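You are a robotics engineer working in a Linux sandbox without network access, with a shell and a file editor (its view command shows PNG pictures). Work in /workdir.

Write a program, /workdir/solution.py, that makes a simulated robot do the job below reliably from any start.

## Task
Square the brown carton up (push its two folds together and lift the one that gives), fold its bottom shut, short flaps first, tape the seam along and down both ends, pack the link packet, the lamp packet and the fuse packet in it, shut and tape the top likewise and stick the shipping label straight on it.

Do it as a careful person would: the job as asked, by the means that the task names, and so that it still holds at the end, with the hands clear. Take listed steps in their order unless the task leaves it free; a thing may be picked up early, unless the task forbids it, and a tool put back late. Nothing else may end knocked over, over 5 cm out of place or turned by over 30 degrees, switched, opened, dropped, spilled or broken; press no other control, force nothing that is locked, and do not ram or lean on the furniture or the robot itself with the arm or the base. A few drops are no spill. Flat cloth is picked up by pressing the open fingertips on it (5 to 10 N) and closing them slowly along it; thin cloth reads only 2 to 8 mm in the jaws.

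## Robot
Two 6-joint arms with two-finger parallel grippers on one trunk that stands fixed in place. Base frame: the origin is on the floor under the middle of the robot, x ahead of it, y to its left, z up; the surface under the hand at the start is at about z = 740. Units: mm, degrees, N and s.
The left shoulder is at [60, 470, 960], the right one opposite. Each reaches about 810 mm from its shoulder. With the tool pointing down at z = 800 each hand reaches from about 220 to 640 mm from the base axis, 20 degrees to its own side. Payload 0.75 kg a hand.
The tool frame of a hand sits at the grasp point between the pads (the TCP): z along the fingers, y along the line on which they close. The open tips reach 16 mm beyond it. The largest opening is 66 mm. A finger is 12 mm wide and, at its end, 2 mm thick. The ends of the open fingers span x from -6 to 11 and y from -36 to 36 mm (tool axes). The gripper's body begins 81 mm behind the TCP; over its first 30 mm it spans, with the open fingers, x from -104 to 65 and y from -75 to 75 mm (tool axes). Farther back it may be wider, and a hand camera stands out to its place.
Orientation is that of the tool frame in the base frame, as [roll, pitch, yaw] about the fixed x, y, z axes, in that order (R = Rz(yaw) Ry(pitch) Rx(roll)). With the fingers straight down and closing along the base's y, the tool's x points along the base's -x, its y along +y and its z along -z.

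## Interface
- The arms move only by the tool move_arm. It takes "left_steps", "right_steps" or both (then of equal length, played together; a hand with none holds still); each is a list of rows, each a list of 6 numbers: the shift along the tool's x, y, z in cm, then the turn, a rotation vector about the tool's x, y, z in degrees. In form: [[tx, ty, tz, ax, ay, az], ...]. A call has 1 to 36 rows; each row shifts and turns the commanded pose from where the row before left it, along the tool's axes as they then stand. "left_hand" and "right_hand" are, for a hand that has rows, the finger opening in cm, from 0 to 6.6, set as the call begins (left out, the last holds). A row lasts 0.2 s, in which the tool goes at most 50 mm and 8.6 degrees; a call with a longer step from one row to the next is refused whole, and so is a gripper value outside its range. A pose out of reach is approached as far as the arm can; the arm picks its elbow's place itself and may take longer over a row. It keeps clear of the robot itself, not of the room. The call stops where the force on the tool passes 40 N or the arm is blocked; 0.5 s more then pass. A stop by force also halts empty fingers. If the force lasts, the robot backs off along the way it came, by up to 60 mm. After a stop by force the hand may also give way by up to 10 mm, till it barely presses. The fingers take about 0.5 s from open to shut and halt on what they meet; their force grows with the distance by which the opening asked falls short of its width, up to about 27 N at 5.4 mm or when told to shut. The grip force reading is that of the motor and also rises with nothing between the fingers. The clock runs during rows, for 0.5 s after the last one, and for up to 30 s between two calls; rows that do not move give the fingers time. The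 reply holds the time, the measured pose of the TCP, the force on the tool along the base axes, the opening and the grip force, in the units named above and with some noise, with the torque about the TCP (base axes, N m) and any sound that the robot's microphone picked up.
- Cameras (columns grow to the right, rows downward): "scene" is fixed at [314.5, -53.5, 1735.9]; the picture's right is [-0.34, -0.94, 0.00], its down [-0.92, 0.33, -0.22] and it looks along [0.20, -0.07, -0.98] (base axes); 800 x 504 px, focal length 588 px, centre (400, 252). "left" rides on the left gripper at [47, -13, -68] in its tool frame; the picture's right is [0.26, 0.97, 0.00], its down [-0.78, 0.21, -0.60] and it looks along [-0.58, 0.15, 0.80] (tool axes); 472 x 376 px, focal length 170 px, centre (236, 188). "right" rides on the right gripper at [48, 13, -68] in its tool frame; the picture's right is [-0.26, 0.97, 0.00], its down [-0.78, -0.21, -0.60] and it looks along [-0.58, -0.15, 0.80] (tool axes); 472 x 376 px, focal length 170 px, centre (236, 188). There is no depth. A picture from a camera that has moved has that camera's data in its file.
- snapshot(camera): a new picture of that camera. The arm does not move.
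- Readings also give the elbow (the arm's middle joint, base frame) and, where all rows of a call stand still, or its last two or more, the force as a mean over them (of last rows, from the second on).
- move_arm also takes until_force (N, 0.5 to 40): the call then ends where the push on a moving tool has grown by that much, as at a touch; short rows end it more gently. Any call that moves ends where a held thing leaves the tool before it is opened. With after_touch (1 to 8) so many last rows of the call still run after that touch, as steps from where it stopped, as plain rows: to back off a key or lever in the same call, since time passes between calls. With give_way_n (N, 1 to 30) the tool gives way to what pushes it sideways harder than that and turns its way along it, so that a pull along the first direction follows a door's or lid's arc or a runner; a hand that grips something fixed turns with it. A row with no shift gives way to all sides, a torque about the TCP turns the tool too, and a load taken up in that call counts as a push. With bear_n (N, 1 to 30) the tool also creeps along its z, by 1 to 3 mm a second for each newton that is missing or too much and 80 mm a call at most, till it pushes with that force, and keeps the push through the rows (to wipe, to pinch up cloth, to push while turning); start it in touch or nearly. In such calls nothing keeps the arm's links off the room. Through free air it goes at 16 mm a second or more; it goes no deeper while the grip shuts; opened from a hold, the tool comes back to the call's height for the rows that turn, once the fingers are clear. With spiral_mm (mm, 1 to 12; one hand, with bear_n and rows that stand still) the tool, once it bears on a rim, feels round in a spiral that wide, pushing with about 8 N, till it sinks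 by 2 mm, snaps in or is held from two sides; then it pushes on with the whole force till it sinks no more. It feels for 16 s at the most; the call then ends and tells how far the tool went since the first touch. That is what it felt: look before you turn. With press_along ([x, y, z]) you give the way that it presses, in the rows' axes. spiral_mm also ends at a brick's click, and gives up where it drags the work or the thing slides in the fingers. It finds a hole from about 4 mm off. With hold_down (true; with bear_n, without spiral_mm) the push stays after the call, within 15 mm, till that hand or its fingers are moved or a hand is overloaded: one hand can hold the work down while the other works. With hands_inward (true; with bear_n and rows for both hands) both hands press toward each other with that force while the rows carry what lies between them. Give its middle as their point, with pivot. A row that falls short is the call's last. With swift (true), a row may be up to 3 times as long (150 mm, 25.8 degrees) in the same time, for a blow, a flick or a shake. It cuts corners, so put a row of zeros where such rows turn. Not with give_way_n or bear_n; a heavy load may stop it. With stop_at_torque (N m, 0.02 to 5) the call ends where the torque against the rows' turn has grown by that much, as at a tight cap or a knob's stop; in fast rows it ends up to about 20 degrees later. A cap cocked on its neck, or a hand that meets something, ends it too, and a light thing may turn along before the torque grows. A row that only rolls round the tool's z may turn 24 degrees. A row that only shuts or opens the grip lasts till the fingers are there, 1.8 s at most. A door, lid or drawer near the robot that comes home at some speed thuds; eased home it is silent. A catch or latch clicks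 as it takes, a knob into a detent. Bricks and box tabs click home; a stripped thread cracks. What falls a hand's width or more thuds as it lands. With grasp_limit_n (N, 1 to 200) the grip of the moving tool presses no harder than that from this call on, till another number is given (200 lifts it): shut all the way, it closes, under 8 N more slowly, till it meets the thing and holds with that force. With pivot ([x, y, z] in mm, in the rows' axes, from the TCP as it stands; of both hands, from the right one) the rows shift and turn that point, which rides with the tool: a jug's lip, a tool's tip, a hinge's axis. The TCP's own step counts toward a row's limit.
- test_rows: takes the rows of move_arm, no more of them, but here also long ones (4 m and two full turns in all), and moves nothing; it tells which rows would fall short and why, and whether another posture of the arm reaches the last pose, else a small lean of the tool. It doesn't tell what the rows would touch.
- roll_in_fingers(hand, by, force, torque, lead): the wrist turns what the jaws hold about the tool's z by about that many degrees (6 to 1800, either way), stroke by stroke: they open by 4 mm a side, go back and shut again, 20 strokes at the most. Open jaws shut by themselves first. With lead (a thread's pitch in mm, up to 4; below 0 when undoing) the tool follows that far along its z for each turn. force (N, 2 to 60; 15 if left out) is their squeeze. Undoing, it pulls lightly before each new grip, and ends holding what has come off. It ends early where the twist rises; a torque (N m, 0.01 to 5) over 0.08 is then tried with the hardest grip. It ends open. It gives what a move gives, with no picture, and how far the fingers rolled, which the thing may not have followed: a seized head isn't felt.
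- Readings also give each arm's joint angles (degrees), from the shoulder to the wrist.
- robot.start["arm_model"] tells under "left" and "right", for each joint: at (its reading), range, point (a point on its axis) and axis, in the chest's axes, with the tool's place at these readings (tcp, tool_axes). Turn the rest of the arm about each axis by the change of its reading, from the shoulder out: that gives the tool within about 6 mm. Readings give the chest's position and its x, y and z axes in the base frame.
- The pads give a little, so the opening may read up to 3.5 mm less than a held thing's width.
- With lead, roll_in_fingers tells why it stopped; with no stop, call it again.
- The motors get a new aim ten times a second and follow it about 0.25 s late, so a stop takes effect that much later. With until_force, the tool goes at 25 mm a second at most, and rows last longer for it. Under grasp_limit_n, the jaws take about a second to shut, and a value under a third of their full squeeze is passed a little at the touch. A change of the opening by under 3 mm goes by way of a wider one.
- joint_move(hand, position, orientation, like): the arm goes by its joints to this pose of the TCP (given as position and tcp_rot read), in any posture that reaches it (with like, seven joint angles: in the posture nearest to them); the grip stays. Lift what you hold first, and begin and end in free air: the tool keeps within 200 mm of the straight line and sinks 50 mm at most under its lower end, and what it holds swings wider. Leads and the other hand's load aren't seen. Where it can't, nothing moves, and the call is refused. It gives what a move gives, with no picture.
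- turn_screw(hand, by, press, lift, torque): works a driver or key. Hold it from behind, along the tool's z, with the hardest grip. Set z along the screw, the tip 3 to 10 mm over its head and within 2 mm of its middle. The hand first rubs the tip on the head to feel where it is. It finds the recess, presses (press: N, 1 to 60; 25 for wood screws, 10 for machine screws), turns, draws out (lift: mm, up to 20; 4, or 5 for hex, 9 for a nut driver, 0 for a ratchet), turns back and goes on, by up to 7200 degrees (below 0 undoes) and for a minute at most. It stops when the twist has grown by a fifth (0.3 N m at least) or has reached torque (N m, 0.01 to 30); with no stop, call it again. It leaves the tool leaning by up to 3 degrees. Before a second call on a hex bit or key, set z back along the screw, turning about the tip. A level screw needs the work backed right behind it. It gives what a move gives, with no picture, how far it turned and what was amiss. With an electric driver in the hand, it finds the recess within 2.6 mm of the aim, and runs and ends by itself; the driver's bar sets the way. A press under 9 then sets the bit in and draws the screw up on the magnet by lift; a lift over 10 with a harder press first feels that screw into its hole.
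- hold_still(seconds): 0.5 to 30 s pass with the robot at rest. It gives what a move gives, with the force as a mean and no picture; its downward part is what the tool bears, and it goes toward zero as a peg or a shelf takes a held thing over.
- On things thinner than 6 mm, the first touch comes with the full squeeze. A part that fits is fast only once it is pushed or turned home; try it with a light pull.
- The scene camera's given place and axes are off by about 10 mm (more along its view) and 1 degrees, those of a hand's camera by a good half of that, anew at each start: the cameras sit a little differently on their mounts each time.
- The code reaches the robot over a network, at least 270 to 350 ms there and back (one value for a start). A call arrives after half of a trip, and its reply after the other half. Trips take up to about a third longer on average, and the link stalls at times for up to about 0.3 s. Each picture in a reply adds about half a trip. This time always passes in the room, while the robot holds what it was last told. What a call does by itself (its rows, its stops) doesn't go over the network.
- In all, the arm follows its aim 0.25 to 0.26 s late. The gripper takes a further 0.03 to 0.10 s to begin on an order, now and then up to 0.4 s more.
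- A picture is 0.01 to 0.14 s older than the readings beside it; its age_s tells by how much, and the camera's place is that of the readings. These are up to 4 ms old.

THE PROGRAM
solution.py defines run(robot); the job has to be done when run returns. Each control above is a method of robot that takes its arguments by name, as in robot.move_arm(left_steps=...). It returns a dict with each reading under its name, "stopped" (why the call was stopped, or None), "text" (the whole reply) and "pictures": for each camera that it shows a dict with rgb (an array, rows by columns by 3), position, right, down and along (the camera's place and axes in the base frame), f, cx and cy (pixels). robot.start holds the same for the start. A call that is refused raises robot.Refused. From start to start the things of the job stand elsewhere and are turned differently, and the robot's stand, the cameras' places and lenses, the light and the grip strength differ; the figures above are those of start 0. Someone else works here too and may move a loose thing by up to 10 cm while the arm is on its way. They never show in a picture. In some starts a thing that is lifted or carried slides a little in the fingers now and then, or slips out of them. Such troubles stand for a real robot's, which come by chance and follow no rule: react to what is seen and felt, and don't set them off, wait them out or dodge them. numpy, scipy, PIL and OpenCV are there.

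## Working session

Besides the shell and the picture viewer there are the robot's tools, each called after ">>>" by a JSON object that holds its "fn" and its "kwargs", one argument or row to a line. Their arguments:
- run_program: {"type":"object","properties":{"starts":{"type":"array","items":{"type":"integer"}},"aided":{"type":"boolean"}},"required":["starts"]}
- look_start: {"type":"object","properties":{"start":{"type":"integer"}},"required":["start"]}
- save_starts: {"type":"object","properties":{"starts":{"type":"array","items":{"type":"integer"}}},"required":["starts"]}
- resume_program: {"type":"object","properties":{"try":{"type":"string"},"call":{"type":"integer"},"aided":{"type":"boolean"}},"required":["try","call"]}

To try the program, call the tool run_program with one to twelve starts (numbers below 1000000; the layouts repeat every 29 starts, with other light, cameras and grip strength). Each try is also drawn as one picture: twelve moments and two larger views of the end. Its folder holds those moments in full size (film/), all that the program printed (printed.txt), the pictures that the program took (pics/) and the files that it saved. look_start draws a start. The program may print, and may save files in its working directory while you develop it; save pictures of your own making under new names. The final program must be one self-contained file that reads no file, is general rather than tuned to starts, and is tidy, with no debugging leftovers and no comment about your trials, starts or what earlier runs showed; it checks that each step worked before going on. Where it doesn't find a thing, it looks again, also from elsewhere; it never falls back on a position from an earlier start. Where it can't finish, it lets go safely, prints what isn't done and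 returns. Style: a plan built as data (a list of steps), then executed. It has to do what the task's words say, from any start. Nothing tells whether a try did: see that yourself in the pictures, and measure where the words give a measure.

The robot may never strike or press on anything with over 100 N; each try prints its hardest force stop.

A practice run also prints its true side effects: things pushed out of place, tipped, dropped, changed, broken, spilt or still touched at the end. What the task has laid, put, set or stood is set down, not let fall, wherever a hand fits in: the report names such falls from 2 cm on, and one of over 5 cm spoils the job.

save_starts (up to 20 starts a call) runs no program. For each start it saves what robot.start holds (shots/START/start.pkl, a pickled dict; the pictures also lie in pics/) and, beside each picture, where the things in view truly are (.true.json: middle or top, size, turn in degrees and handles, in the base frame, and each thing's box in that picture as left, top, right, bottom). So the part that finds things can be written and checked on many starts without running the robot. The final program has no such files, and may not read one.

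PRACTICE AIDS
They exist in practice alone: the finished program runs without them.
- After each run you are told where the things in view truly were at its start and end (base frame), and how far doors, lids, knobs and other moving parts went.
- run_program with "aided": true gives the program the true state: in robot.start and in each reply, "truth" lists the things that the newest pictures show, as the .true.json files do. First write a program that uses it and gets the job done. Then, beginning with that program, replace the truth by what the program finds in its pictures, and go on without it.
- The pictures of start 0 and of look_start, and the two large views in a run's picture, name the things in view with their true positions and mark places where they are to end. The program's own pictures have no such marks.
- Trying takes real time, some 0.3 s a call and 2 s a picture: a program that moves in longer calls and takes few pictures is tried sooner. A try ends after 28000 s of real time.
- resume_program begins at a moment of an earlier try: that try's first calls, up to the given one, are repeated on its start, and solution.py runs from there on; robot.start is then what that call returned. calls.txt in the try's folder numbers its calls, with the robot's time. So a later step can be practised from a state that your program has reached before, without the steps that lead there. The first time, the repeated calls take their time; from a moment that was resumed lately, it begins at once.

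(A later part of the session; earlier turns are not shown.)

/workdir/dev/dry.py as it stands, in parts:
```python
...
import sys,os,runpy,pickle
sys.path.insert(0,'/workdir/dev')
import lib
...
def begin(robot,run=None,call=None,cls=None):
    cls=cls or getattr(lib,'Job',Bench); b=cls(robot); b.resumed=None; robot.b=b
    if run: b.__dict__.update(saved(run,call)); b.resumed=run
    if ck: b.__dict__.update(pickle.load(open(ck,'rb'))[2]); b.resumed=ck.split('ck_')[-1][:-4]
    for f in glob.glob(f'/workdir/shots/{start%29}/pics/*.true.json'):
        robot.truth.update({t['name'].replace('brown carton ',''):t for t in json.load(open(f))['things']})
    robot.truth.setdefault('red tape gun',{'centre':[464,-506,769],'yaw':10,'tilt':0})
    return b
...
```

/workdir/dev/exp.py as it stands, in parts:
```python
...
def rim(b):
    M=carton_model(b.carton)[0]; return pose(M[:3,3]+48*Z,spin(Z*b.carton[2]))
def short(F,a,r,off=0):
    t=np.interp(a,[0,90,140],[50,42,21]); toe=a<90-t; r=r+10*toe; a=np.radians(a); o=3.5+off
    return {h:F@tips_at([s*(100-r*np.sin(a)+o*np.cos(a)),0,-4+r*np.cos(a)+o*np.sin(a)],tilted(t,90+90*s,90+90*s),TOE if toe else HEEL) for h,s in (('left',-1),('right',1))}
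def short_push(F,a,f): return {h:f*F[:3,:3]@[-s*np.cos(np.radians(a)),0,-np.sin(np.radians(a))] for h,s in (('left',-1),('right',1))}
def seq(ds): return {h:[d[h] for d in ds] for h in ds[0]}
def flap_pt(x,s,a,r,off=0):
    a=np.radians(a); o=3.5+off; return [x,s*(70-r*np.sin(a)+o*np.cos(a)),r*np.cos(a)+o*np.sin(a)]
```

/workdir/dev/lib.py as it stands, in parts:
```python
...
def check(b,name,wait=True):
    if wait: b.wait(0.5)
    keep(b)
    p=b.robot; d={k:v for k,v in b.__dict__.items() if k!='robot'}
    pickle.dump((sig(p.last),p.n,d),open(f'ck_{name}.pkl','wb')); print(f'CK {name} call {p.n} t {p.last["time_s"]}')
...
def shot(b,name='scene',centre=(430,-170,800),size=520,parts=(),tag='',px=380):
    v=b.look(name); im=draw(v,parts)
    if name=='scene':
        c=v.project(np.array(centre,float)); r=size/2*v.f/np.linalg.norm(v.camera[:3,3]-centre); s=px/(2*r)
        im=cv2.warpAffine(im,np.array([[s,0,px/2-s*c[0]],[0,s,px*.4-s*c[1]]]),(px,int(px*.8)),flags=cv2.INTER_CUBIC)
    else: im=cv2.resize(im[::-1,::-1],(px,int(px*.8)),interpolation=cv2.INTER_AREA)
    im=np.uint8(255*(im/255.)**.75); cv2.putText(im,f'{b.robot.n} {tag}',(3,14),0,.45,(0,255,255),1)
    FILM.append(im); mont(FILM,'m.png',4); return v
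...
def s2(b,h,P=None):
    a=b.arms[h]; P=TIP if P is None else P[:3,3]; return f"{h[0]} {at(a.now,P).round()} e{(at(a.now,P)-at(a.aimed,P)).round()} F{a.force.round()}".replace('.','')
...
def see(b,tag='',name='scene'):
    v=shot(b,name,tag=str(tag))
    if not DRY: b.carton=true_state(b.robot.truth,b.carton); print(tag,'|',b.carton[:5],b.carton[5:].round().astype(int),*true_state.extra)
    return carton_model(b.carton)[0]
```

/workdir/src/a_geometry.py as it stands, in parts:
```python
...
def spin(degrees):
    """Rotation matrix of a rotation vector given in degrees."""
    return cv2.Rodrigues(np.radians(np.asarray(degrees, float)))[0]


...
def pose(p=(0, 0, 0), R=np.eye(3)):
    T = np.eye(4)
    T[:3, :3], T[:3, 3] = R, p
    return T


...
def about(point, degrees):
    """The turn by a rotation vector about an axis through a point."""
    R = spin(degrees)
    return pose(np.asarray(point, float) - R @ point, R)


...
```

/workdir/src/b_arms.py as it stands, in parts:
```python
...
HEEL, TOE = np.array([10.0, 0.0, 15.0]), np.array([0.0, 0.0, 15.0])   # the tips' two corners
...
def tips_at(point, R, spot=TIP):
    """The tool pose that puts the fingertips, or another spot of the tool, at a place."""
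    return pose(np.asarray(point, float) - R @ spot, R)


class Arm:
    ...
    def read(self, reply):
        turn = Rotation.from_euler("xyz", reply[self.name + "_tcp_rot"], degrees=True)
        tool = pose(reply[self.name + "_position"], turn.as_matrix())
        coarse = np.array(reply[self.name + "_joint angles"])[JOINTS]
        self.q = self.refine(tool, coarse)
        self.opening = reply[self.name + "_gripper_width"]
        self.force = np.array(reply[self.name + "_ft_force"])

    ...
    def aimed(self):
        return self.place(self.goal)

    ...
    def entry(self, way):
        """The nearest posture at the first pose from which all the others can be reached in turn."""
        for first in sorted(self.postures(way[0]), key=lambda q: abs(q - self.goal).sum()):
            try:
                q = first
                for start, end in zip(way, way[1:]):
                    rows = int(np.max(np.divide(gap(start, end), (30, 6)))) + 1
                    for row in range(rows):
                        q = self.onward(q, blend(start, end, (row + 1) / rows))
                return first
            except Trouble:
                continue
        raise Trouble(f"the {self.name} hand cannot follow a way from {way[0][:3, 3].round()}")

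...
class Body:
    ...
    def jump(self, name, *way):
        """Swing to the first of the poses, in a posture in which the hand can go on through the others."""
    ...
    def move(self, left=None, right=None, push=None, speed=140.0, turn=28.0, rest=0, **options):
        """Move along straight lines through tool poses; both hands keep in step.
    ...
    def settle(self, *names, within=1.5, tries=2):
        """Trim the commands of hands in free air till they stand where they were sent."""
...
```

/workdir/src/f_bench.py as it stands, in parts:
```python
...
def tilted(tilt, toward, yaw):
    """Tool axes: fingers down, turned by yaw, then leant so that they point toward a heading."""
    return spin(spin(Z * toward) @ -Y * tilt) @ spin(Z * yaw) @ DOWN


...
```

>>> {"fn": "resume_program", "kwargs": {
  "try": "025_start35",
  "call": 132,
  "aided": true
}}

```text
start 35: the program ran to its end; ended at 209 s after 10 calls; force stops 0; side effects: ks carton front bottom is still touched; ks carton right bottom is still touched; picture: runs/027_start35/film.png
truly, at the start (base frame, mm): link packet middle [428.0, 64.0, 757.0], turned -68.0 degrees; brown carton inside top [378.0, -140.0, 813.0], turned -90.0 degrees; lamp packet middle [398.0, 224.0, 759.0], turned -66.0 degrees; fuse packet middle [302.0, 61.0, 755.0], turned -161.0 degrees; shipping label middle [573.0, 90.0, 815.0], turned -90.0 degrees; brown carton left bottom flap middle [340.0, -110.0, 748.0], turned to 0.0 degrees (shut 90.0, open 0.0); brown carton front bottom flap middle [336.0, -140.0, 742.0], turned to 0.0 degrees (shut 90.0, open 0.0); brown carton left wall middle [420.0, -110.0, 748.0], turned to 2.0 degrees (shut 90.0, open 0.0); brown carton back bottom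 flap middle [336.0, -280.0, 751.0], turned to 0.0 degrees (shut 90.0, open 0.0); brown carton back wall middle [420.0, -280.0, 751.0], turned to 178.0 degrees (shut 90.0, open 0.0); brown carton left top flap middle [500.0, -110.0, 748.0], turned to 0.0 degrees (shut 90.0, open 0.0); brown carton front top flap middle [504.0, -140.0, 742.0], turned to 0.0 degrees (shut 90.0, open 0.0); brown carton back top flap middle [504.0, -280.0, 751.0], turned to 0.0 degrees (shut 90.0, open 0.0); label feeder middle [606.0, 90.0, 777.0], turned -90.0 degrees
truly, at the end (base frame, mm): brown carton middle [367.0, -110.0, 861.0], turned -89.0 degrees; link packet middle [492.0, 222.0, 757.0], turned -180.0 degrees; brown carton inside top [439.0, -108.0, 902.0], turned -89.0 degrees; lamp packet middle [397.0, 224.0, 759.0], turned -66.0 degrees; fuse packet middle [302.0, 231.0, 755.0], turned -180.0 degrees; shipping label middle [573.0, 90.0, 815.0], turned -90.0 degrees; brown carton front bottom flap middle [380.0, -109.0, 942.0], turned to 20.1 degrees (shut 90.0, open 0.0); brown carton right bottom flap middle [442.0, -177.0, 907.0], turned to 84.6 degrees (shut 90.0, open 0.0); brown carton left bottom flap middle [437.0, -45.0, 906.0], turned to 87.1 degrees (shut 90.0, open 0.0); brown carton right wall middle [441.0, -213.0, 860.0], turned to 87.7 degrees (shut 90.0, open 0.0); brown carton left wall middle [437.0, -9.0, 860.0], turned to 87.7 degrees (shut 90.0, open 0.0); brown carton back bottom flap middle [512.0, -112.0, 943.0], turned to 0.0 degrees (shut 90.0, open 0.0); brown carton back wall middle [511.0, -112.0, 859.0], turned to 92.3 degrees (shut 90.0, open 0.0); brown carton front top flap middle [365.0, -110.0, 777.0], turned to -1.4 degrees (shut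 90.0, open 0.0); brown carton right top flap middle [440.0, -213.0, 780.0], turned to -0.0 degrees (shut 90.0, open 0.0); brown carton left top flap middle [436.0, -10.0, 780.0], turned to 1.2 degrees (shut 90.0, open 0.0)
truly, parts that move: brown carton left bottom flap turns from 90 (shut) to 0 (open) degrees: 0 at the start, 0 to 88.3 on the way, 87.1 at the end; brown carton front bottom flap turns from 90 (shut) to 0 (open) degrees: 0 at the start, 0 to 41.9 on the way, 20.1 at the end; brown carton left wall turns from 90 (shut) to 0 (open) degrees: 2 at the start, 2 to 87.7 on the way, 87.7 at the end; brown carton back bottom flap turns from 90 (shut) to 0 (open) degrees: 0 at the start, 0 to 0 on the way, 0 at the end; brown carton back wall turns from 90 (shut) to 0 (open) degrees: 178 at the start, 92.3 to 178 on the way, 92.3 at the end; brown carton left top flap turns from 90 (shut) to 0 (open) degrees: 0 at the start, 0 to 1.2 on the way, 1.2 at the end; brown carton front top flap turns from 90 (shut) to 0 (open) degrees: 0 at the start, -1.4 to 0 on the way, -1.4 at the end; brown carton back top flap turns from 90 (shut) to 0 (open) degrees: 0 at the start, 0 to 0.8 on the way, 0.8 at the end
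```

```bash
cd /workdir; cat runs/027_start35/log.txt
```

```text
6.9 0.7 [0.04, 0.06, 0.08]
l [ 368 -102  947] e[-8 -2 -7] F[-4 11  5] r [ 340 -174  917] e[ 1 -2  1] F[-7 -4 -3]
up | [ 410.  -110.   -87.6  -90.2   87.4] [41 86  0 88 -1  0  1  1] -0.6 1.8
14.4 1.6 [-0.01, -0.1, -0.18]
l [ 370 -103  940] e[-10  -3 -11] F[-5 10  3] r [ 356 -175  931] e[ 1 -3 -0] F[-5 -2 -2]
up2 | [ 427.5 -111.   -88.7  -94.    87.7] [28 84  0 88 -1  0  1  1] -0.9 1.6
26.7 1.2 [-0.03, -0.16, -0.19]
l [ 372 -101  937] e[ -7  -1 -14] F[-2  7  0] r [ 355 -175  932] e[ 1 -3  0] F[-2 -2 -1]
wide | [ 438.9 -111.   -88.8  -90.7   87.7] [20 85  0 87 -1  0  1  1] -0.8 1.7
49.8 0.0 [-0.02, 0.01, 0.1]
```

View /workdir/runs/027_start35/m.png

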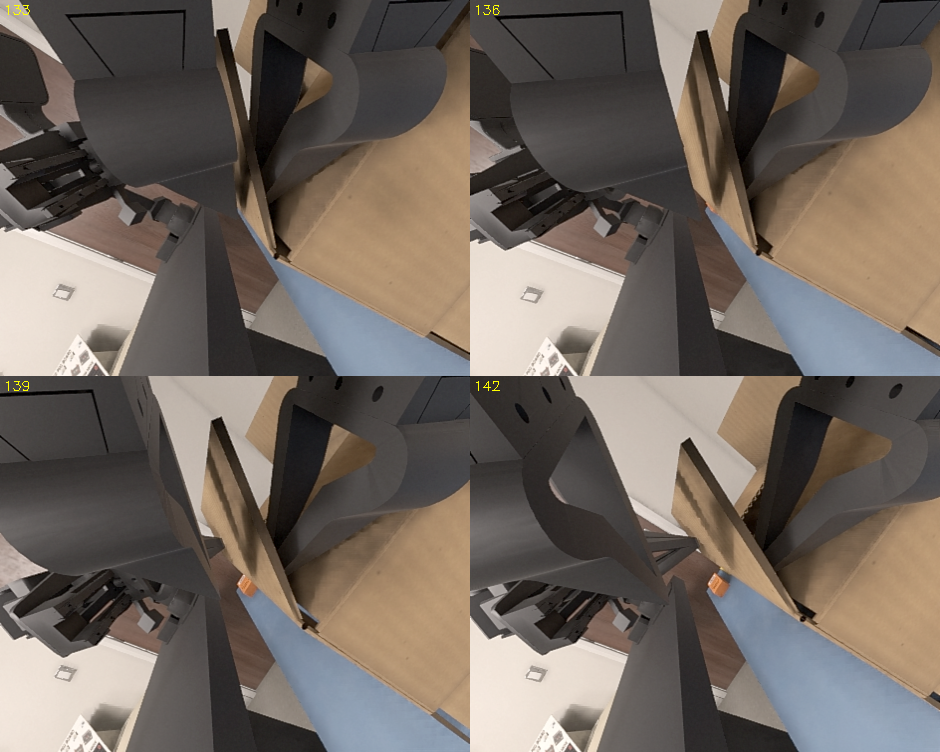

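```bash
cd /workdir
python - <<'E'
s=open('src/b_arms.py').read()
s=s.replace("key=lambda q: abs(q - self.goal).sum()):\n            try:","key=lambda q: -q[4]):\n            try:").replace("The nearest posture at the first pose","A posture at the first pose")
open('src/b_arms.py','w').write(s)
E
cat > solution.py <<'E'
import sys; sys.path.insert(0,'/workdir/dev')
from exp import *
def run(robot):
    b=begin(robot); see(b); F=rim(b)
    def rep(t): print(s2(b,'left'),s2(b,'right')); see(b,t)
    b.move(**{h:pose(Z*80)@b.arms[h].aimed@pose(-30*Z) for h in HANDS})
    for h,w in seq([short(F,0,33,40),short(F,130,33)]).items(): b.jump(h,*w)
    b.move(**short(F,0,33,10),left_hand=2.8,right_hand=2.8,speed=70,rest=1); b.settle(*HANDS)
    A=(0,10,20,30,40,50,60,75,90,105,120,128)
    b.move(**seq([short(F,a,33) for a in A]),push=seq([short_push(F,a,np.interp(a,[0,20,50,90,130],[0,9,9,6,6])) for a in A]),speed=50,rest=1); rep(A[-1])
    A=(110,90,70,55)
    b.move(**seq([short(F,a,33,10*(a<60)) for a in A]),push=seq([short_push(F,a,max(a-75,0)/10) for a in A]),speed=60); rep('rest')
    F=rim(b); G=F@pose(-Y*70)
    b.move(left=[pose(-F[:3,0]*45)@b.left.aimed,pose(-F[:3,0]*45)@short(G,55,36,10)['left'],short(G,55,36,10)['left']],right=short(F@pose(Y*25),55,45,10)['right'],right_hand=0,rest=1); b.settle(*HANDS); check(b,'s6')
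    b.move(left=[short(G,a,36)['left'] for a in (70,91)],right=[short(F@pose(Y*25),a,45)['right'] for a in (70,97)],push={h:-2*Z for h in HANDS},speed=40,rest=1); rep('pressed')
    P=pose(-F[:3,1]*1.7)@short(G,89,36)['left']; roll=lambda a:about(G[:3,3],-F[:3,0]*a)@P
    b.move(left=P,left_hand=0,grasp_limit_n=200,rest=3); rep('pinch')
    b.move(left=roll(42),turn=20,rest=1); rep('rolled'); shot(b,'left'); check(b,'s7')
    def far(a,off=0,up=0): return F@pose(Z*up)@tips_at(flap_pt(15,1,a,52,off),spin(-X*np.interp(a,[0,90],[30,15]))@tilted(42,180,180),HEEL)
    def push(s,a,f): return f*F[:3,:3]@[0,-s*np.cos(np.radians(a)),-np.sin(np.radians(a))]
    b.move(right=[pose(Z*100)@b.right.aimed,far(0,15,45),far(0,10)],rest=1); b.settle('right'); b.move(right=far(0),speed=40)
    for a,f in ((20,8),(45,8),(70,8),(90,8)):
        p=push(1,max(a,35),f); b.move(right=far(a),push={'right':p,'left':-2*Z-p*[.7,.7,0]},speed=40,rest=1); rep(a)
    b.move(push={'right':-20*Z},rest=1); rep('20N'); check(b,'s8')
    b.move(left=roll(25),push={'left':0*Z})
    b.move(left=b.left.aimed@pose([0,-9*np.sign(b.left.aimed[:3,1]@F[:3,1]),0]),left_hand=2.2,rest=1)
    b.move(left=pose(-F[:3,0]*45)@b.left.aimed@pose(-20*Z),speed=50,rest=1); rep('out'); check(b,'s9')
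E
python dev/dry.py 35 runs/017_start35/ck_s5.pkl
```

```text
dry ok 24 calls 51 s
```

```bash
cd /workdir && cat solution.py && cat dev/exp.py
```

```text
import sys; sys.path.insert(0,'/workdir/dev')
from exp import *
def run(robot):
    b=begin(robot); see(b); F=rim(b)
    def rep(t): print(s2(b,'left'),s2(b,'right')); see(b,t)
    b.move(**{h:pose(Z*80)@b.arms[h].aimed@pose(-30*Z) for h in HANDS})
    for h,w in seq([short(F,0,33,40),short(F,130,33)]).items(): b.jump(h,*w)
    b.move(**short(F,0,33,10),left_hand=2.8,right_hand=2.8,speed=70,rest=1); b.settle(*HANDS)
    A=(0,10,20,30,40,50,60,75,90,105,120,128)
    b.move(**seq([short(F,a,33) for a in A]),push=seq([short_push(F,a,np.interp(a,[0,20,50,90,130],[0,9,9,6,6])) for a in A]),speed=50,rest=1); rep(A[-1])
    A=(110,90,70,55)
    b.move(**seq([short(F,a,33,10*(a<60)) for a in A]),push=seq([short_push(F,a,max(a-75,0)/10) for a in A]),speed=60); rep('rest')
    F=rim(b); G=F@pose(-Y*70)
    b.move(left=[pose(-F[:3,0]*45)@b.left.aimed,pose(-F[:3,0]*45)@short(G,55,36,10)['left'],short(G,55,36,10)['left']],right=short(F@pose(Y*25),55,45,10)['right'],right_hand=0,rest=1); b.settle(*HANDS); check(b,'s6')
    b.move(left=[short(G,a,36)['left'] for a in (70,91)],right=[short(F@pose(Y*25),a,45)['right'] for a in (70,97)],push={h:-2*Z for h in HANDS},speed=40,rest=1); rep('pressed')
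    P=pose(-F[:3,1]*1.7)@short(G,89,36)['left']; roll=lambda a:about(G[:3,3],-F[:3,0]*a)@P
    b.move(left=P,left_hand=0,grasp_limit_n=200,rest=3); rep('pinch')
    b.move(left=roll(42),turn=20,rest=1); rep('rolled'); shot(b,'left'); check(b,'s7')
    def far(a,off=0,up=0): return F@pose(Z*up)@tips_at(flap_pt(15,1,a,52,off),spin(-X*np.interp(a,[0,90],[30,15]))@tilted(42,180,180),HEEL)
    def push(s,a,f): return f*F[:3,:3]@[0,-s*np.cos(np.radians(a)),-np.sin(np.radians(a))]
    b.move(right=[pose(Z*100)@b.right.aimed,far(0,15,45),far(0,10)],rest=1); b.settle('right'); b.move(right=far(0),speed=40)
    for a,f in ((20,8),(45,8),(70,8),(90,8)):
        p=push(1,max(a,35),f); b.move(right=far(a),push={'right':p,'left':-2*Z-p*[.7,.7,0]},speed=40,rest=1); rep(a)
    b.move(push={'right':-20*Z},rest=1); rep('20N'); check(b,'s8')
    b.move(left=roll(25),push={'left':0*Z})
    b.move(left=b.left.aimed@pose([0,-9*np.sign(b.left.aimed[:3,1]@F[:3,1]),0]),left_hand=2.2,rest=1)
    b.move(left=pose(-F[:3,0]*45)@b.left.aimed@pose(-20*Z),speed=50,rest=1); rep('out'); check(b,'s9')
from lib import *
def shift_packet(b,name,to):
    x,y,yaw=b.places[name]; h=PACKETS[name][2]
    def P(x,y,yaw,z): return tips_at([x,y,TABLE+z],tilted(0,0,yaw))
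    yaw=wrap(yaw+90+50,180)-50
    b.jump('left',P(x,y,yaw,90)); b.move(left=P(x,y,yaw,h-20)); b.grip(left=0,limit=12,rows=5)
    b.move(left=[P(x,y,yaw,h+30),P(*to,h+30),P(*to,h-19)],turn=40); b.grip(left=66); b.move(left=P(*to,90))
    b.places[name]=np.array([to[0],to[1],to[2]-90])
def clear6(b):
    shift_packet(b,'fuse',(300,230,-90)); shift_packet(b,'link',(490,220,-90))
def rim(b):
    M=carton_model(b.carton)[0]; return pose(M[:3,3]+48*Z,spin(Z*b.carton[2]))
def short(F,a,r,off=0):
    t=np.interp(a,[0,90,140],[50,42,21]); toe=a<90-t; r=r+10*toe; a=np.radians(a); o=3.5+off
    return {h:F@tips_at([s*(100-r*np.sin(a)+o*np.cos(a)),0,-4+r*np.cos(a)+o*np.sin(a)],tilted(t,90+90*s,90+90*s),TOE if toe else HEEL) for h,s in (('left',-1),('right',1))}
def short_push(F,a,f): return {h:f*F[:3,:3]@[-s*np.cos(np.radians(a)),0,-np.sin(np.radians(a))] for h,s in (('left',-1),('right',1))}
def seq(ds): return {h:[d[h] for d in ds] for h in ds[0]}
def flap_pt(x,s,a,r,off=0):
    a=np.radians(a); o=3.5+off; return [x,s*(70-r*np.sin(a)+o*np.cos(a)),r*np.cos(a)+o*np.sin(a)]
```

```bash
cd /workdir && cat src/a_geometry.py src/b_arms.py
```

```text
import itertools
import re

import cv2
import numpy as np
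from scipy.optimize import least_squares
from scipy.spatial import ConvexHull
from scipy.spatial.transform import Rotation

HANDS = ("left", "right")
TABLE = 740.0
X, Y, Z = np.eye(3)


# ---------------------------------------------------------------- geometry

def unit(v):
    v = np.asarray(v, float)
    return v / np.maximum(np.linalg.norm(v, axis=-1, keepdims=True), 1e-12)


def spin(degrees):
    """Rotation matrix of a rotation vector given in degrees."""
    return cv2.Rodrigues(np.radians(np.asarray(degrees, float)))[0]


def spin_of(R):
    return Rotation.from_matrix(R[:3, :3]).as_rotvec(degrees=True)


def pose(p=(0, 0, 0), R=np.eye(3)):
    T = np.eye(4)
    T[:3, :3], T[:3, 3] = R, p
    return T


def inv(T):
    return pose(-T[:3, :3].T @ T[:3, 3], T[:3, :3].T)


def at(T, points):
    return np.asarray(points, float) @ T[:3, :3].T + T[:3, 3]


def about(point, degrees):
    """The turn by a rotation vector about an axis through a point."""
    R = spin(degrees)
    return pose(np.asarray(point, float) - R @ point, R)


def on_table(x, y, yaw, z=0.0):
    return pose((x, y, TABLE + z), spin(Z * yaw))


def heading(v):
    return float(np.degrees(np.arctan2(v[1], v[0])))


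def wrap(angle, period=360.0):
    return (angle + period / 2) % period - period / 2


def aim(z, x=None, y=None):
    """Axes with the given z, and with x or y as near to the hint as may be."""
    z = unit(z)
    if x is None:
        x = np.cross(y, z)
    x = unit(x - z * np.dot(x, z))
    return np.column_stack([x, np.cross(z, x), z])


def blend(A, B, s):
    turn = spin_of(A[:3, :3].T @ B[:3, :3])
    return pose(A[:3, 3] + s * (B[:3, 3] - A[:3, 3]), A[:3, :3] @ spin(s * turn))


def gap(A, B):
    """Distance and angle between two poses."""
    return np.linalg.norm(A[:3, 3] - B[:3, 3]), np.linalg.norm(spin_of(A[:3, :3].T @ B[:3, :3]))


class Solid:
    """A convex body: its corners, face planes and edges."""

    def __init__(self, points):
        hull = ConvexHull(np.asarray(points, float))
        self.points = hull.points[hull.vertices]
        self.planes, face = np.unique(hull.equations.round(5) + 0.0, axis=0, return_inverse=True)
        face = face.ravel()
        edges, sides = [], []
        for i, (corners, neighbours) in enumerate(zip(hull.simplices, hull.neighbors)):
            for k, j in enumerate(neighbours):
                if i < j and face[i] != face[j]:
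                    edges.append(hull.points[np.delete(corners, k)])
                    sides.append((face[i], face[j]))
        self.edges, self.sides = np.array(edges), np.array(sides)

    def depth(self, points):
        """About how far points lie outside the body; below zero inside."""
        return (points @ self.planes[:, :3].T + self.planes[:, 3]).max(-1)

    def hit(self, eye, rays):
        """How far along each ray the body is met; infinite where it is missed."""
        slope = rays @ self.planes[:, :3].T
        slope[abs(slope) < 1e-9] = 1e-9
        t = -(self.planes[:, :3] @ eye + self.planes[:, 3]) / slope
        enter = np.where(slope < 0, t, 0).max(-1)
        leave = np.where(slope > 0, t, np.inf).min(-1)
        return np.where(enter < leave, enter, np.inf)

    def outline(self, eye):
        facing = self.planes[:, :3] @ eye + self.planes[:, 3] > 0
        return self.edges[facing[self.sides[:, 0]] != facing[self.sides[:, 1]]]


def block(xs, ys, zs):
    return Solid(list(itertools.product(xs, ys, zs)))


def disc(x, y, radius, zs, n=24):
    turns = np.arange(n) * 2 * np.pi / n
    return Solid([(x + radius * np.cos(a), y + radius * np.sin(a), z) for a in turns for z in zs])


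def cast(parts, eye, rays):
    """Distance to the nearest of the (solid, pose) parts along each ray, and its index or -1."""
    reach = np.array([s.hit(at(inv(T), eye), rays @ T[:3, :3]) for s, T in parts])
    nearest = reach.min(0)
    return nearest, np.where(np.isfinite(nearest), reach.argmin(0), -1)


# ---------------------------------------------------------------- arms

class Trouble(Exception):
    """A step did not work."""


JOINTS = [0, 1, 3, 4, 5, 6]
FRICTION = np.array([0.08, 0.7, 0.35, 0.15, 0.15, 0.15])      # degrees that a moving joint trails
LINK_LOADS = ((1, 0.8, (12, 0, 207)), (2, 0.79, (0, 0, 106)), (3, 0.42, (0, 0, 51)),
              (4, 0.42, (0, 0, 47)), (5, 0.6, (-8, 0, -110)))
SAG = np.array([0, 0.13, 0.15, 0.7, 0.2, 3.0])                 # degrees for each N m of own weight
GIVE = np.array([0.78, 0.13, 0.15, 0.7, 0.4, 3.0])             # degrees for each N m from outside
SAG_AT_REST = np.array([0, -0.3, -0.25, 0, 0, 0])
DOWN = aim(-Z, x=-X)
PARK = {"left": pose((330, 380, 1020), DOWN), "right": pose((330, -560, 1020), DOWN)}
UPRIGHT = np.array([0, 0, 0, 0, 60, 0])
HEEL, TOE = np.array([10.0, 0.0, 15.0]), np.array([0.0, 0.0, 15.0])   # the tips' two corners
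TIP = np.array([5.0, 0.0, 16.0])                               # middle of the fingertips, tool axes


def finger(opening, side):
    """The wedge that a finger's end shows to the cameras."""
    corners = [(0.35, -0.9, 13.7), (9.9, -0.9, 13.7), (0.35, 0.6, 13.7), (9.9, 0.6, 13.7),
               (-11.4, 2.25, -20), (16.6, 2.25, -20), (-11.4, 10, -20), (16.6, 15.5, -20)]
    return Solid([(x, side * (opening / 2 + y), z) for x, y, z in corners])


def tips_at(point, R, spot=TIP):
    """The tool pose that puts the fingertips, or another spot of the tool, at a place."""
    return pose(np.asarray(point, float) - R @ spot, R)


class Arm:
    """One arm: its kinematics, what its readings are off by, and what it was last told."""

    def __init__(self, name, start):
        model = start["arm_model"][name]
        points = np.array(model["point"])
        upper = points[3] - points[1]
        self.name = name
        self.sign = np.sign(model["axis"][0][2])
        self.shoulder = points[1] + np.round(start["chest position"])
        self.upper = np.linalg.norm(upper)
        self.fore = np.linalg.norm(points[5] - points[3])
        self.hand = np.linalg.norm(model["tcp"] - points[5])
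        ahead = spin(Z * self.sign * model["at"][0]) @ X
        self.crook = np.degrees(np.arctan2(upper @ ahead, upper[2])) - model["at"][1]
        self.limits = np.array(model["range"])[JOINTS]
        self.axes = np.array([Z * self.sign, Y, Y, Z * self.sign, Y, Z * self.sign])
        self.links = np.array([self.shoulder, 0 * Z, spin(Y * self.crook) @ Z * self.upper,
                               Z * (self.fore - 100), Z * 100, Z * self.hand])
        self.base, self.offset = np.eye(4), np.zeros(6)
        self.lean, self.trim = np.zeros(6), np.zeros(6)
        self.push, self.spot, self.load = np.zeros(3), TIP, (0.0, TIP)
        self.read(start)
        self.goal, self.told = self.q.copy(), self.frames(self.q)[-1]
        picture = start["pictures"][name]
        self.given_mount = inv(self.told) @ camera_pose(picture)
        self.mount = self.given_mount

    def read(self, reply):
        turn = Rotation.from_euler("xyz", reply[self.name + "_tcp_rot"], degrees=True)
        tool = pose(reply[self.name + "_position"], turn.as_matrix())
        coarse = np.array(reply[self.name + "_joint angles"])[JOINTS]
        self.q = self.refine(tool, coarse)
        self.opening = reply[self.name + "_gripper_width"]
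        self.force = np.array(reply[self.name + "_ft_force"])

    def frames(self, q):
        T, frames = np.eye(4), []
        for link, axis, angle in zip(self.links, self.axes, q):
            T = T @ pose(link, spin(axis * angle))
            frames.append(T)
        return frames

    def jacobian(self, q):
        """Tool shift in mm and turn in degrees for one degree of each joint."""
        frames = self.frames(q)
        axes = np.array([F[:3, :3] @ a for F, a in zip(frames, self.axes)])
        levers = np.array([frames[-1][:3, 3] - F[:3, 3] for F in frames])
        return np.vstack([np.radians(np.cross(axes, levers)).T, axes.T])

    def refine(self, tool, q):
        """Joint readings near q that give this tool reading."""
        for _ in range(3):
            now, J = self.frames(q)[-1], self.jacobian(q)
            miss = np.r_[tool[:3, 3] - now[:3, 3], spin_of(tool[:3, :3] @ now[:3, :3].T)]
            q = q + np.linalg.solve(J.T @ J + 0.3 * np.eye(6), J.T @ miss)
        return q

    def place(self, q):
        """Where the tool truly is at these joint readings."""
        return self.base @ self.frames(q + self.offset)[-1]

    @property
    def now(self):
        return self.place(self.q)

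    @property
    def aimed(self):
        return self.place(self.goal)

    def postures(self, tool):
        """All joint readings, elbow up, that truly put the tool there."""
        T = inv(self.base) @ tool
        wrist = T[:3, 3] - self.hand * T[:3, 2] - self.shoulder
        bend = (wrist @ wrist - self.upper ** 2 - self.fore ** 2) / (2 * self.upper * self.fore)
        if abs(bend) > 1:
            return []
        bend = np.arccos(bend)
        lift = np.arctan2(np.hypot(*wrist[:2]), wrist[2]) - np.arctan2(
            self.fore * np.sin(bend), self.upper + self.fore * np.cos(bend))
        lift, bend, swing = np.degrees(lift), np.degrees(bend), heading(wrist)
        R = (spin(Z * swing) @ spin(Y * (lift + bend))).T @ T[:3, :3]
        found = []
        for way in (1, -1):
            roll, pitch = heading(way * R[:, 2]), way * np.degrees(np.arccos(np.clip(R[2, 2], -1, 1)))
            twist = heading(((spin(Z * roll) @ spin(Y * pitch)).T @ R)[:, 0])
            q = np.array([swing * self.sign, lift - self.crook, bend + self.crook,
                          roll * self.sign, pitch, twist * self.sign]) - self.offset
            if (q > self.limits[:, 0] + 2).all() and (q < self.limits[:, 1] - 2).all() and q[2] > 20:
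                found.append(q)
        return found

    def solve(self, tool, near):
        found = self.postures(tool)
        if not found:
            raise Trouble(f"the {self.name} hand cannot reach {tool[:3, 3].round()}")
        return min(found, key=lambda q: abs(q - near).sum())

    def onward(self, q, tool):
        """The next joint readings on a way."""
        then = self.solve(tool, q)
        if abs(then - q).max() > 60:
            raise Trouble(f"the {self.name} wrist would have to flip")
        return then

    def entry(self, way):
        """A posture at the first pose from which all the others can be reached in turn."""
        for first in sorted(self.postures(way[0]), key=lambda q: -q[4]):
            try:
                q = first
                for start, end in zip(way, way[1:]):
                    rows = int(np.max(np.divide(gap(start, end), (30, 6)))) + 1
                    for row in range(rows):
                        q = self.onward(q, blend(start, end, (row + 1) / rows))
                return first
            except Trouble:
                continue
        raise Trouble(f"the {self.name} hand cannot follow a way from {way[0][:3, 3].round()}")

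    def sag(self, q):
        frames, torque = self.frames(q), np.zeros(6)
        for link, mass, centre in LINK_LOADS:
            point = at(frames[link], centre)
            for j, F in enumerate(frames[:link + 1]):
                lever, axis = point - F[:3, 3], F[:3, :3] @ self.axes[j]
                torque[j] += 0.00981 * mass * (lever[0] * axis[1] - lever[1] * axis[0])
        return SAG * torque + SAG_AT_REST

    def give(self, q, force, spot):
        """How much further the joints must be sent for a spot of the tool to bear a force."""
        J, lever = self.jacobian(q), self.frames(q)[-1][:3, :3] @ spot
        return GIVE * (np.degrees(J[:3].T @ force) + J[3:].T @ np.cross(lever, force)) / 1000

    def order(self, q):
        """The pose to command so that the soft joints arrive at q and push as they should."""
        bent = self.give(q, self.push, self.spot) + self.give(q, self.load[0] * Z, self.load[1])
        step = q + bent - self.goal - getattr(self, "bent", bent)
        self.lean = np.clip(np.where(abs(step) < 1e-3, 0.7, 1.0) * self.lean + step / 0.25, -1, 1)
        self.goal, self.bent = q, bent
        return self.frames(q - self.sag(q) + bent + FRICTION * self.lean + self.trim)[-1]

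    def slacken(self):
        """After a stop, the command is where the arm stands."""
        self.goal, self.told = self.q.copy(), self.frames(self.q)[-1]
        self.lean, self.trim, self.push = np.zeros(6), np.zeros(6), np.zeros(3)


class Body:
    """Both arms, moved by true tool poses."""

    def __init__(self, robot):
        self.robot = robot
        self.arms = {name: Arm(name, robot.start) for name in HANDS}
        self.left, self.right = self.arms["left"], self.arms["right"]

    def take(self, reply):
        for arm in self.arms.values():
            arm.read(reply)
        return reply["stopped"]

    def wait(self, seconds=0.5):
        self.take(self.robot.hold_still(seconds=seconds))

    def swing(self, name, q):
        """Go through free air by the joints."""
        arm = self.arms[name]
        arm.trim, arm.push = np.zeros(6), np.zeros(3)
        arm.told = arm.order(q)
        angles = Rotation.from_matrix(arm.told[:3, :3]).as_euler("xyz", degrees=True)
        stopped = self.take(self.robot.joint_move(
            hand=name, position=arm.told[:3, 3].tolist(), orientation=angles.tolist(),
            like=np.insert(q, 2, 0).tolist()))
        if stopped:
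            raise Trouble(f"the {name} arm was stopped: {stopped}")

    def park(self, *names):
        for name in names or HANDS:
            q = self.arms[name].solve(PARK[name], UPRIGHT)
            if abs(q - self.arms[name].goal).max() > 1:
                self.swing(name, q)

    def jump(self, name, *way):
        """Swing to the first of the poses, in a posture in which the hand can go on through the others."""
        arm = self.arms[name]
        q = arm.entry(way)
        if abs(q - arm.goal)[3:5].max() > 100 or q[4] * arm.goal[4] < 0:
            rest = arm.solve(PARK[name], UPRIGHT)[:3]
            for wrist in (arm.goal[3:], q[3:]):
                if abs(np.r_[rest, wrist] - arm.goal).max() > 1:
                    self.swing(name, np.r_[rest, wrist])
        self.swing(name, q)

    def move(self, left=None, right=None, push=None, speed=140.0, turn=28.0, rest=0, **options):
        """Move along straight lines through tool poses; both hands keep in step.

        push gives, for a hand, the force that it is to bear with: one, or one for each pose.
        """
        ways = {}
        for name, way in zip(HANDS, (left, right)):
            arm = self.arms[name]
            if way is not None or name in (push or {}):
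                poses = np.reshape(arm.aimed if way is None else way, (-1, 4, 4))
                forces = np.broadcast_to((push or {}).get(name, arm.push), (len(poses), 3))
                ways[name] = [(arm.aimed, arm.push)] + list(zip(poses, forces))
        legs = max(map(len, ways.values()))
        ways = {name: way + way[-1:] * (legs - len(way)) for name, way in ways.items()}
        track = {name: [(self.arms[name].goal, None)] for name in ways}
        for i in range(1, legs):
            spans = [(*gap(way[i - 1][0], way[i][0]), np.linalg.norm(way[i][1] - way[i - 1][1]))
                     for way in ways.values()]
            rows = max(1, int(np.ceil(np.max(np.divide(spans, (speed, turn, 15))) / 0.2 - 1e-6)))
            for name, way in ways.items():
                (start, first), (end, last) = way[i - 1:i + 1]
                for share in np.arange(1, rows + 1) / rows:
                    q = self.arms[name].onward(track[name][-1][0], blend(start, end, share))
                    track[name].append((q, first + share * (last - first)))
        self.play({name: goals[1:] + goals[-1:] * rest for name, goals in track.items()}, **options)

    def play(self, track, carrying=False, **options):
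        """Send joint goals with their pushes, one for each row. Losing hold ends only a carrying move."""
        done, count = 0, len(next(iter(track.values())))
        for _ in range(count + 3):
            part, rows = range(done, min(count, done + 36)), {}
            for name, goals in track.items():
                arm, steps = self.arms[name], []
                for i in part:
                    q, arm.push = goals[i]
                    told = arm.order(q)
                    step, arm.told = inv(arm.told) @ told, told
                    steps.append(np.r_[step[:3, 3] / 10, spin_of(step)])
                rows[name + "_steps"] = np.array(steps)
            longest = max((np.linalg.norm(r.reshape(-1, 2, 3), axis=2) / (4.95, 8.5)).max() for r in rows.values())
            extra = {"swift": True} if longest > 1 else {}
            stopped = self.take(self.robot.move_arm(**{k: r.tolist() for k, r in rows.items()}, **options, **extra))
            if not stopped:
                done = part.stop
                if done == count:
                    return
            elif "left the tool" in stopped and not carrying:
                row = re.search(r"row (\d+)", stopped)
                done = part[min(int(row[1]), len(part)) - 1 if row else -1]
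                for name in track:
                    self.arms[name].told = self.arms[name].frames(self.arms[name].q)[-1]
            else:
                break
        for name in track:
            self.arms[name].slacken()
        raise Trouble(f"a move was stopped: {stopped}")

    def stay(self, names, rows=1, **options):
        self.play({name: [(self.arms[name].goal, self.arms[name].push)] * rows for name in names}, **options)

    def grip(self, rows=3, limit=None, **openings):
        """Set finger openings, in mm."""
        options = {name + "_hand": width / 10 for name, width in openings.items()}
        if limit:
            options["grasp_limit_n"] = limit
        self.stay(openings, rows, **options)

    def settle(self, *names, within=1.5, tries=2):
        """Trim the commands of hands in free air till they stand where they were sent."""
        for _ in range(tries):
            late = [self.arms[n] for n in names
                    if np.max(np.divide(gap(self.arms[n].now, self.arms[n].aimed), (1, 0.5))) > within]
            if not late:
                return
            for arm in late:
                miss = arm.goal - arm.q
                arm.trim = arm.trim + 0.8 * miss
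                arm.lean = np.where(abs(miss) > 0.1, np.sign(miss), arm.lean) / 0.7
            self.stay([arm.name for arm in late])
```

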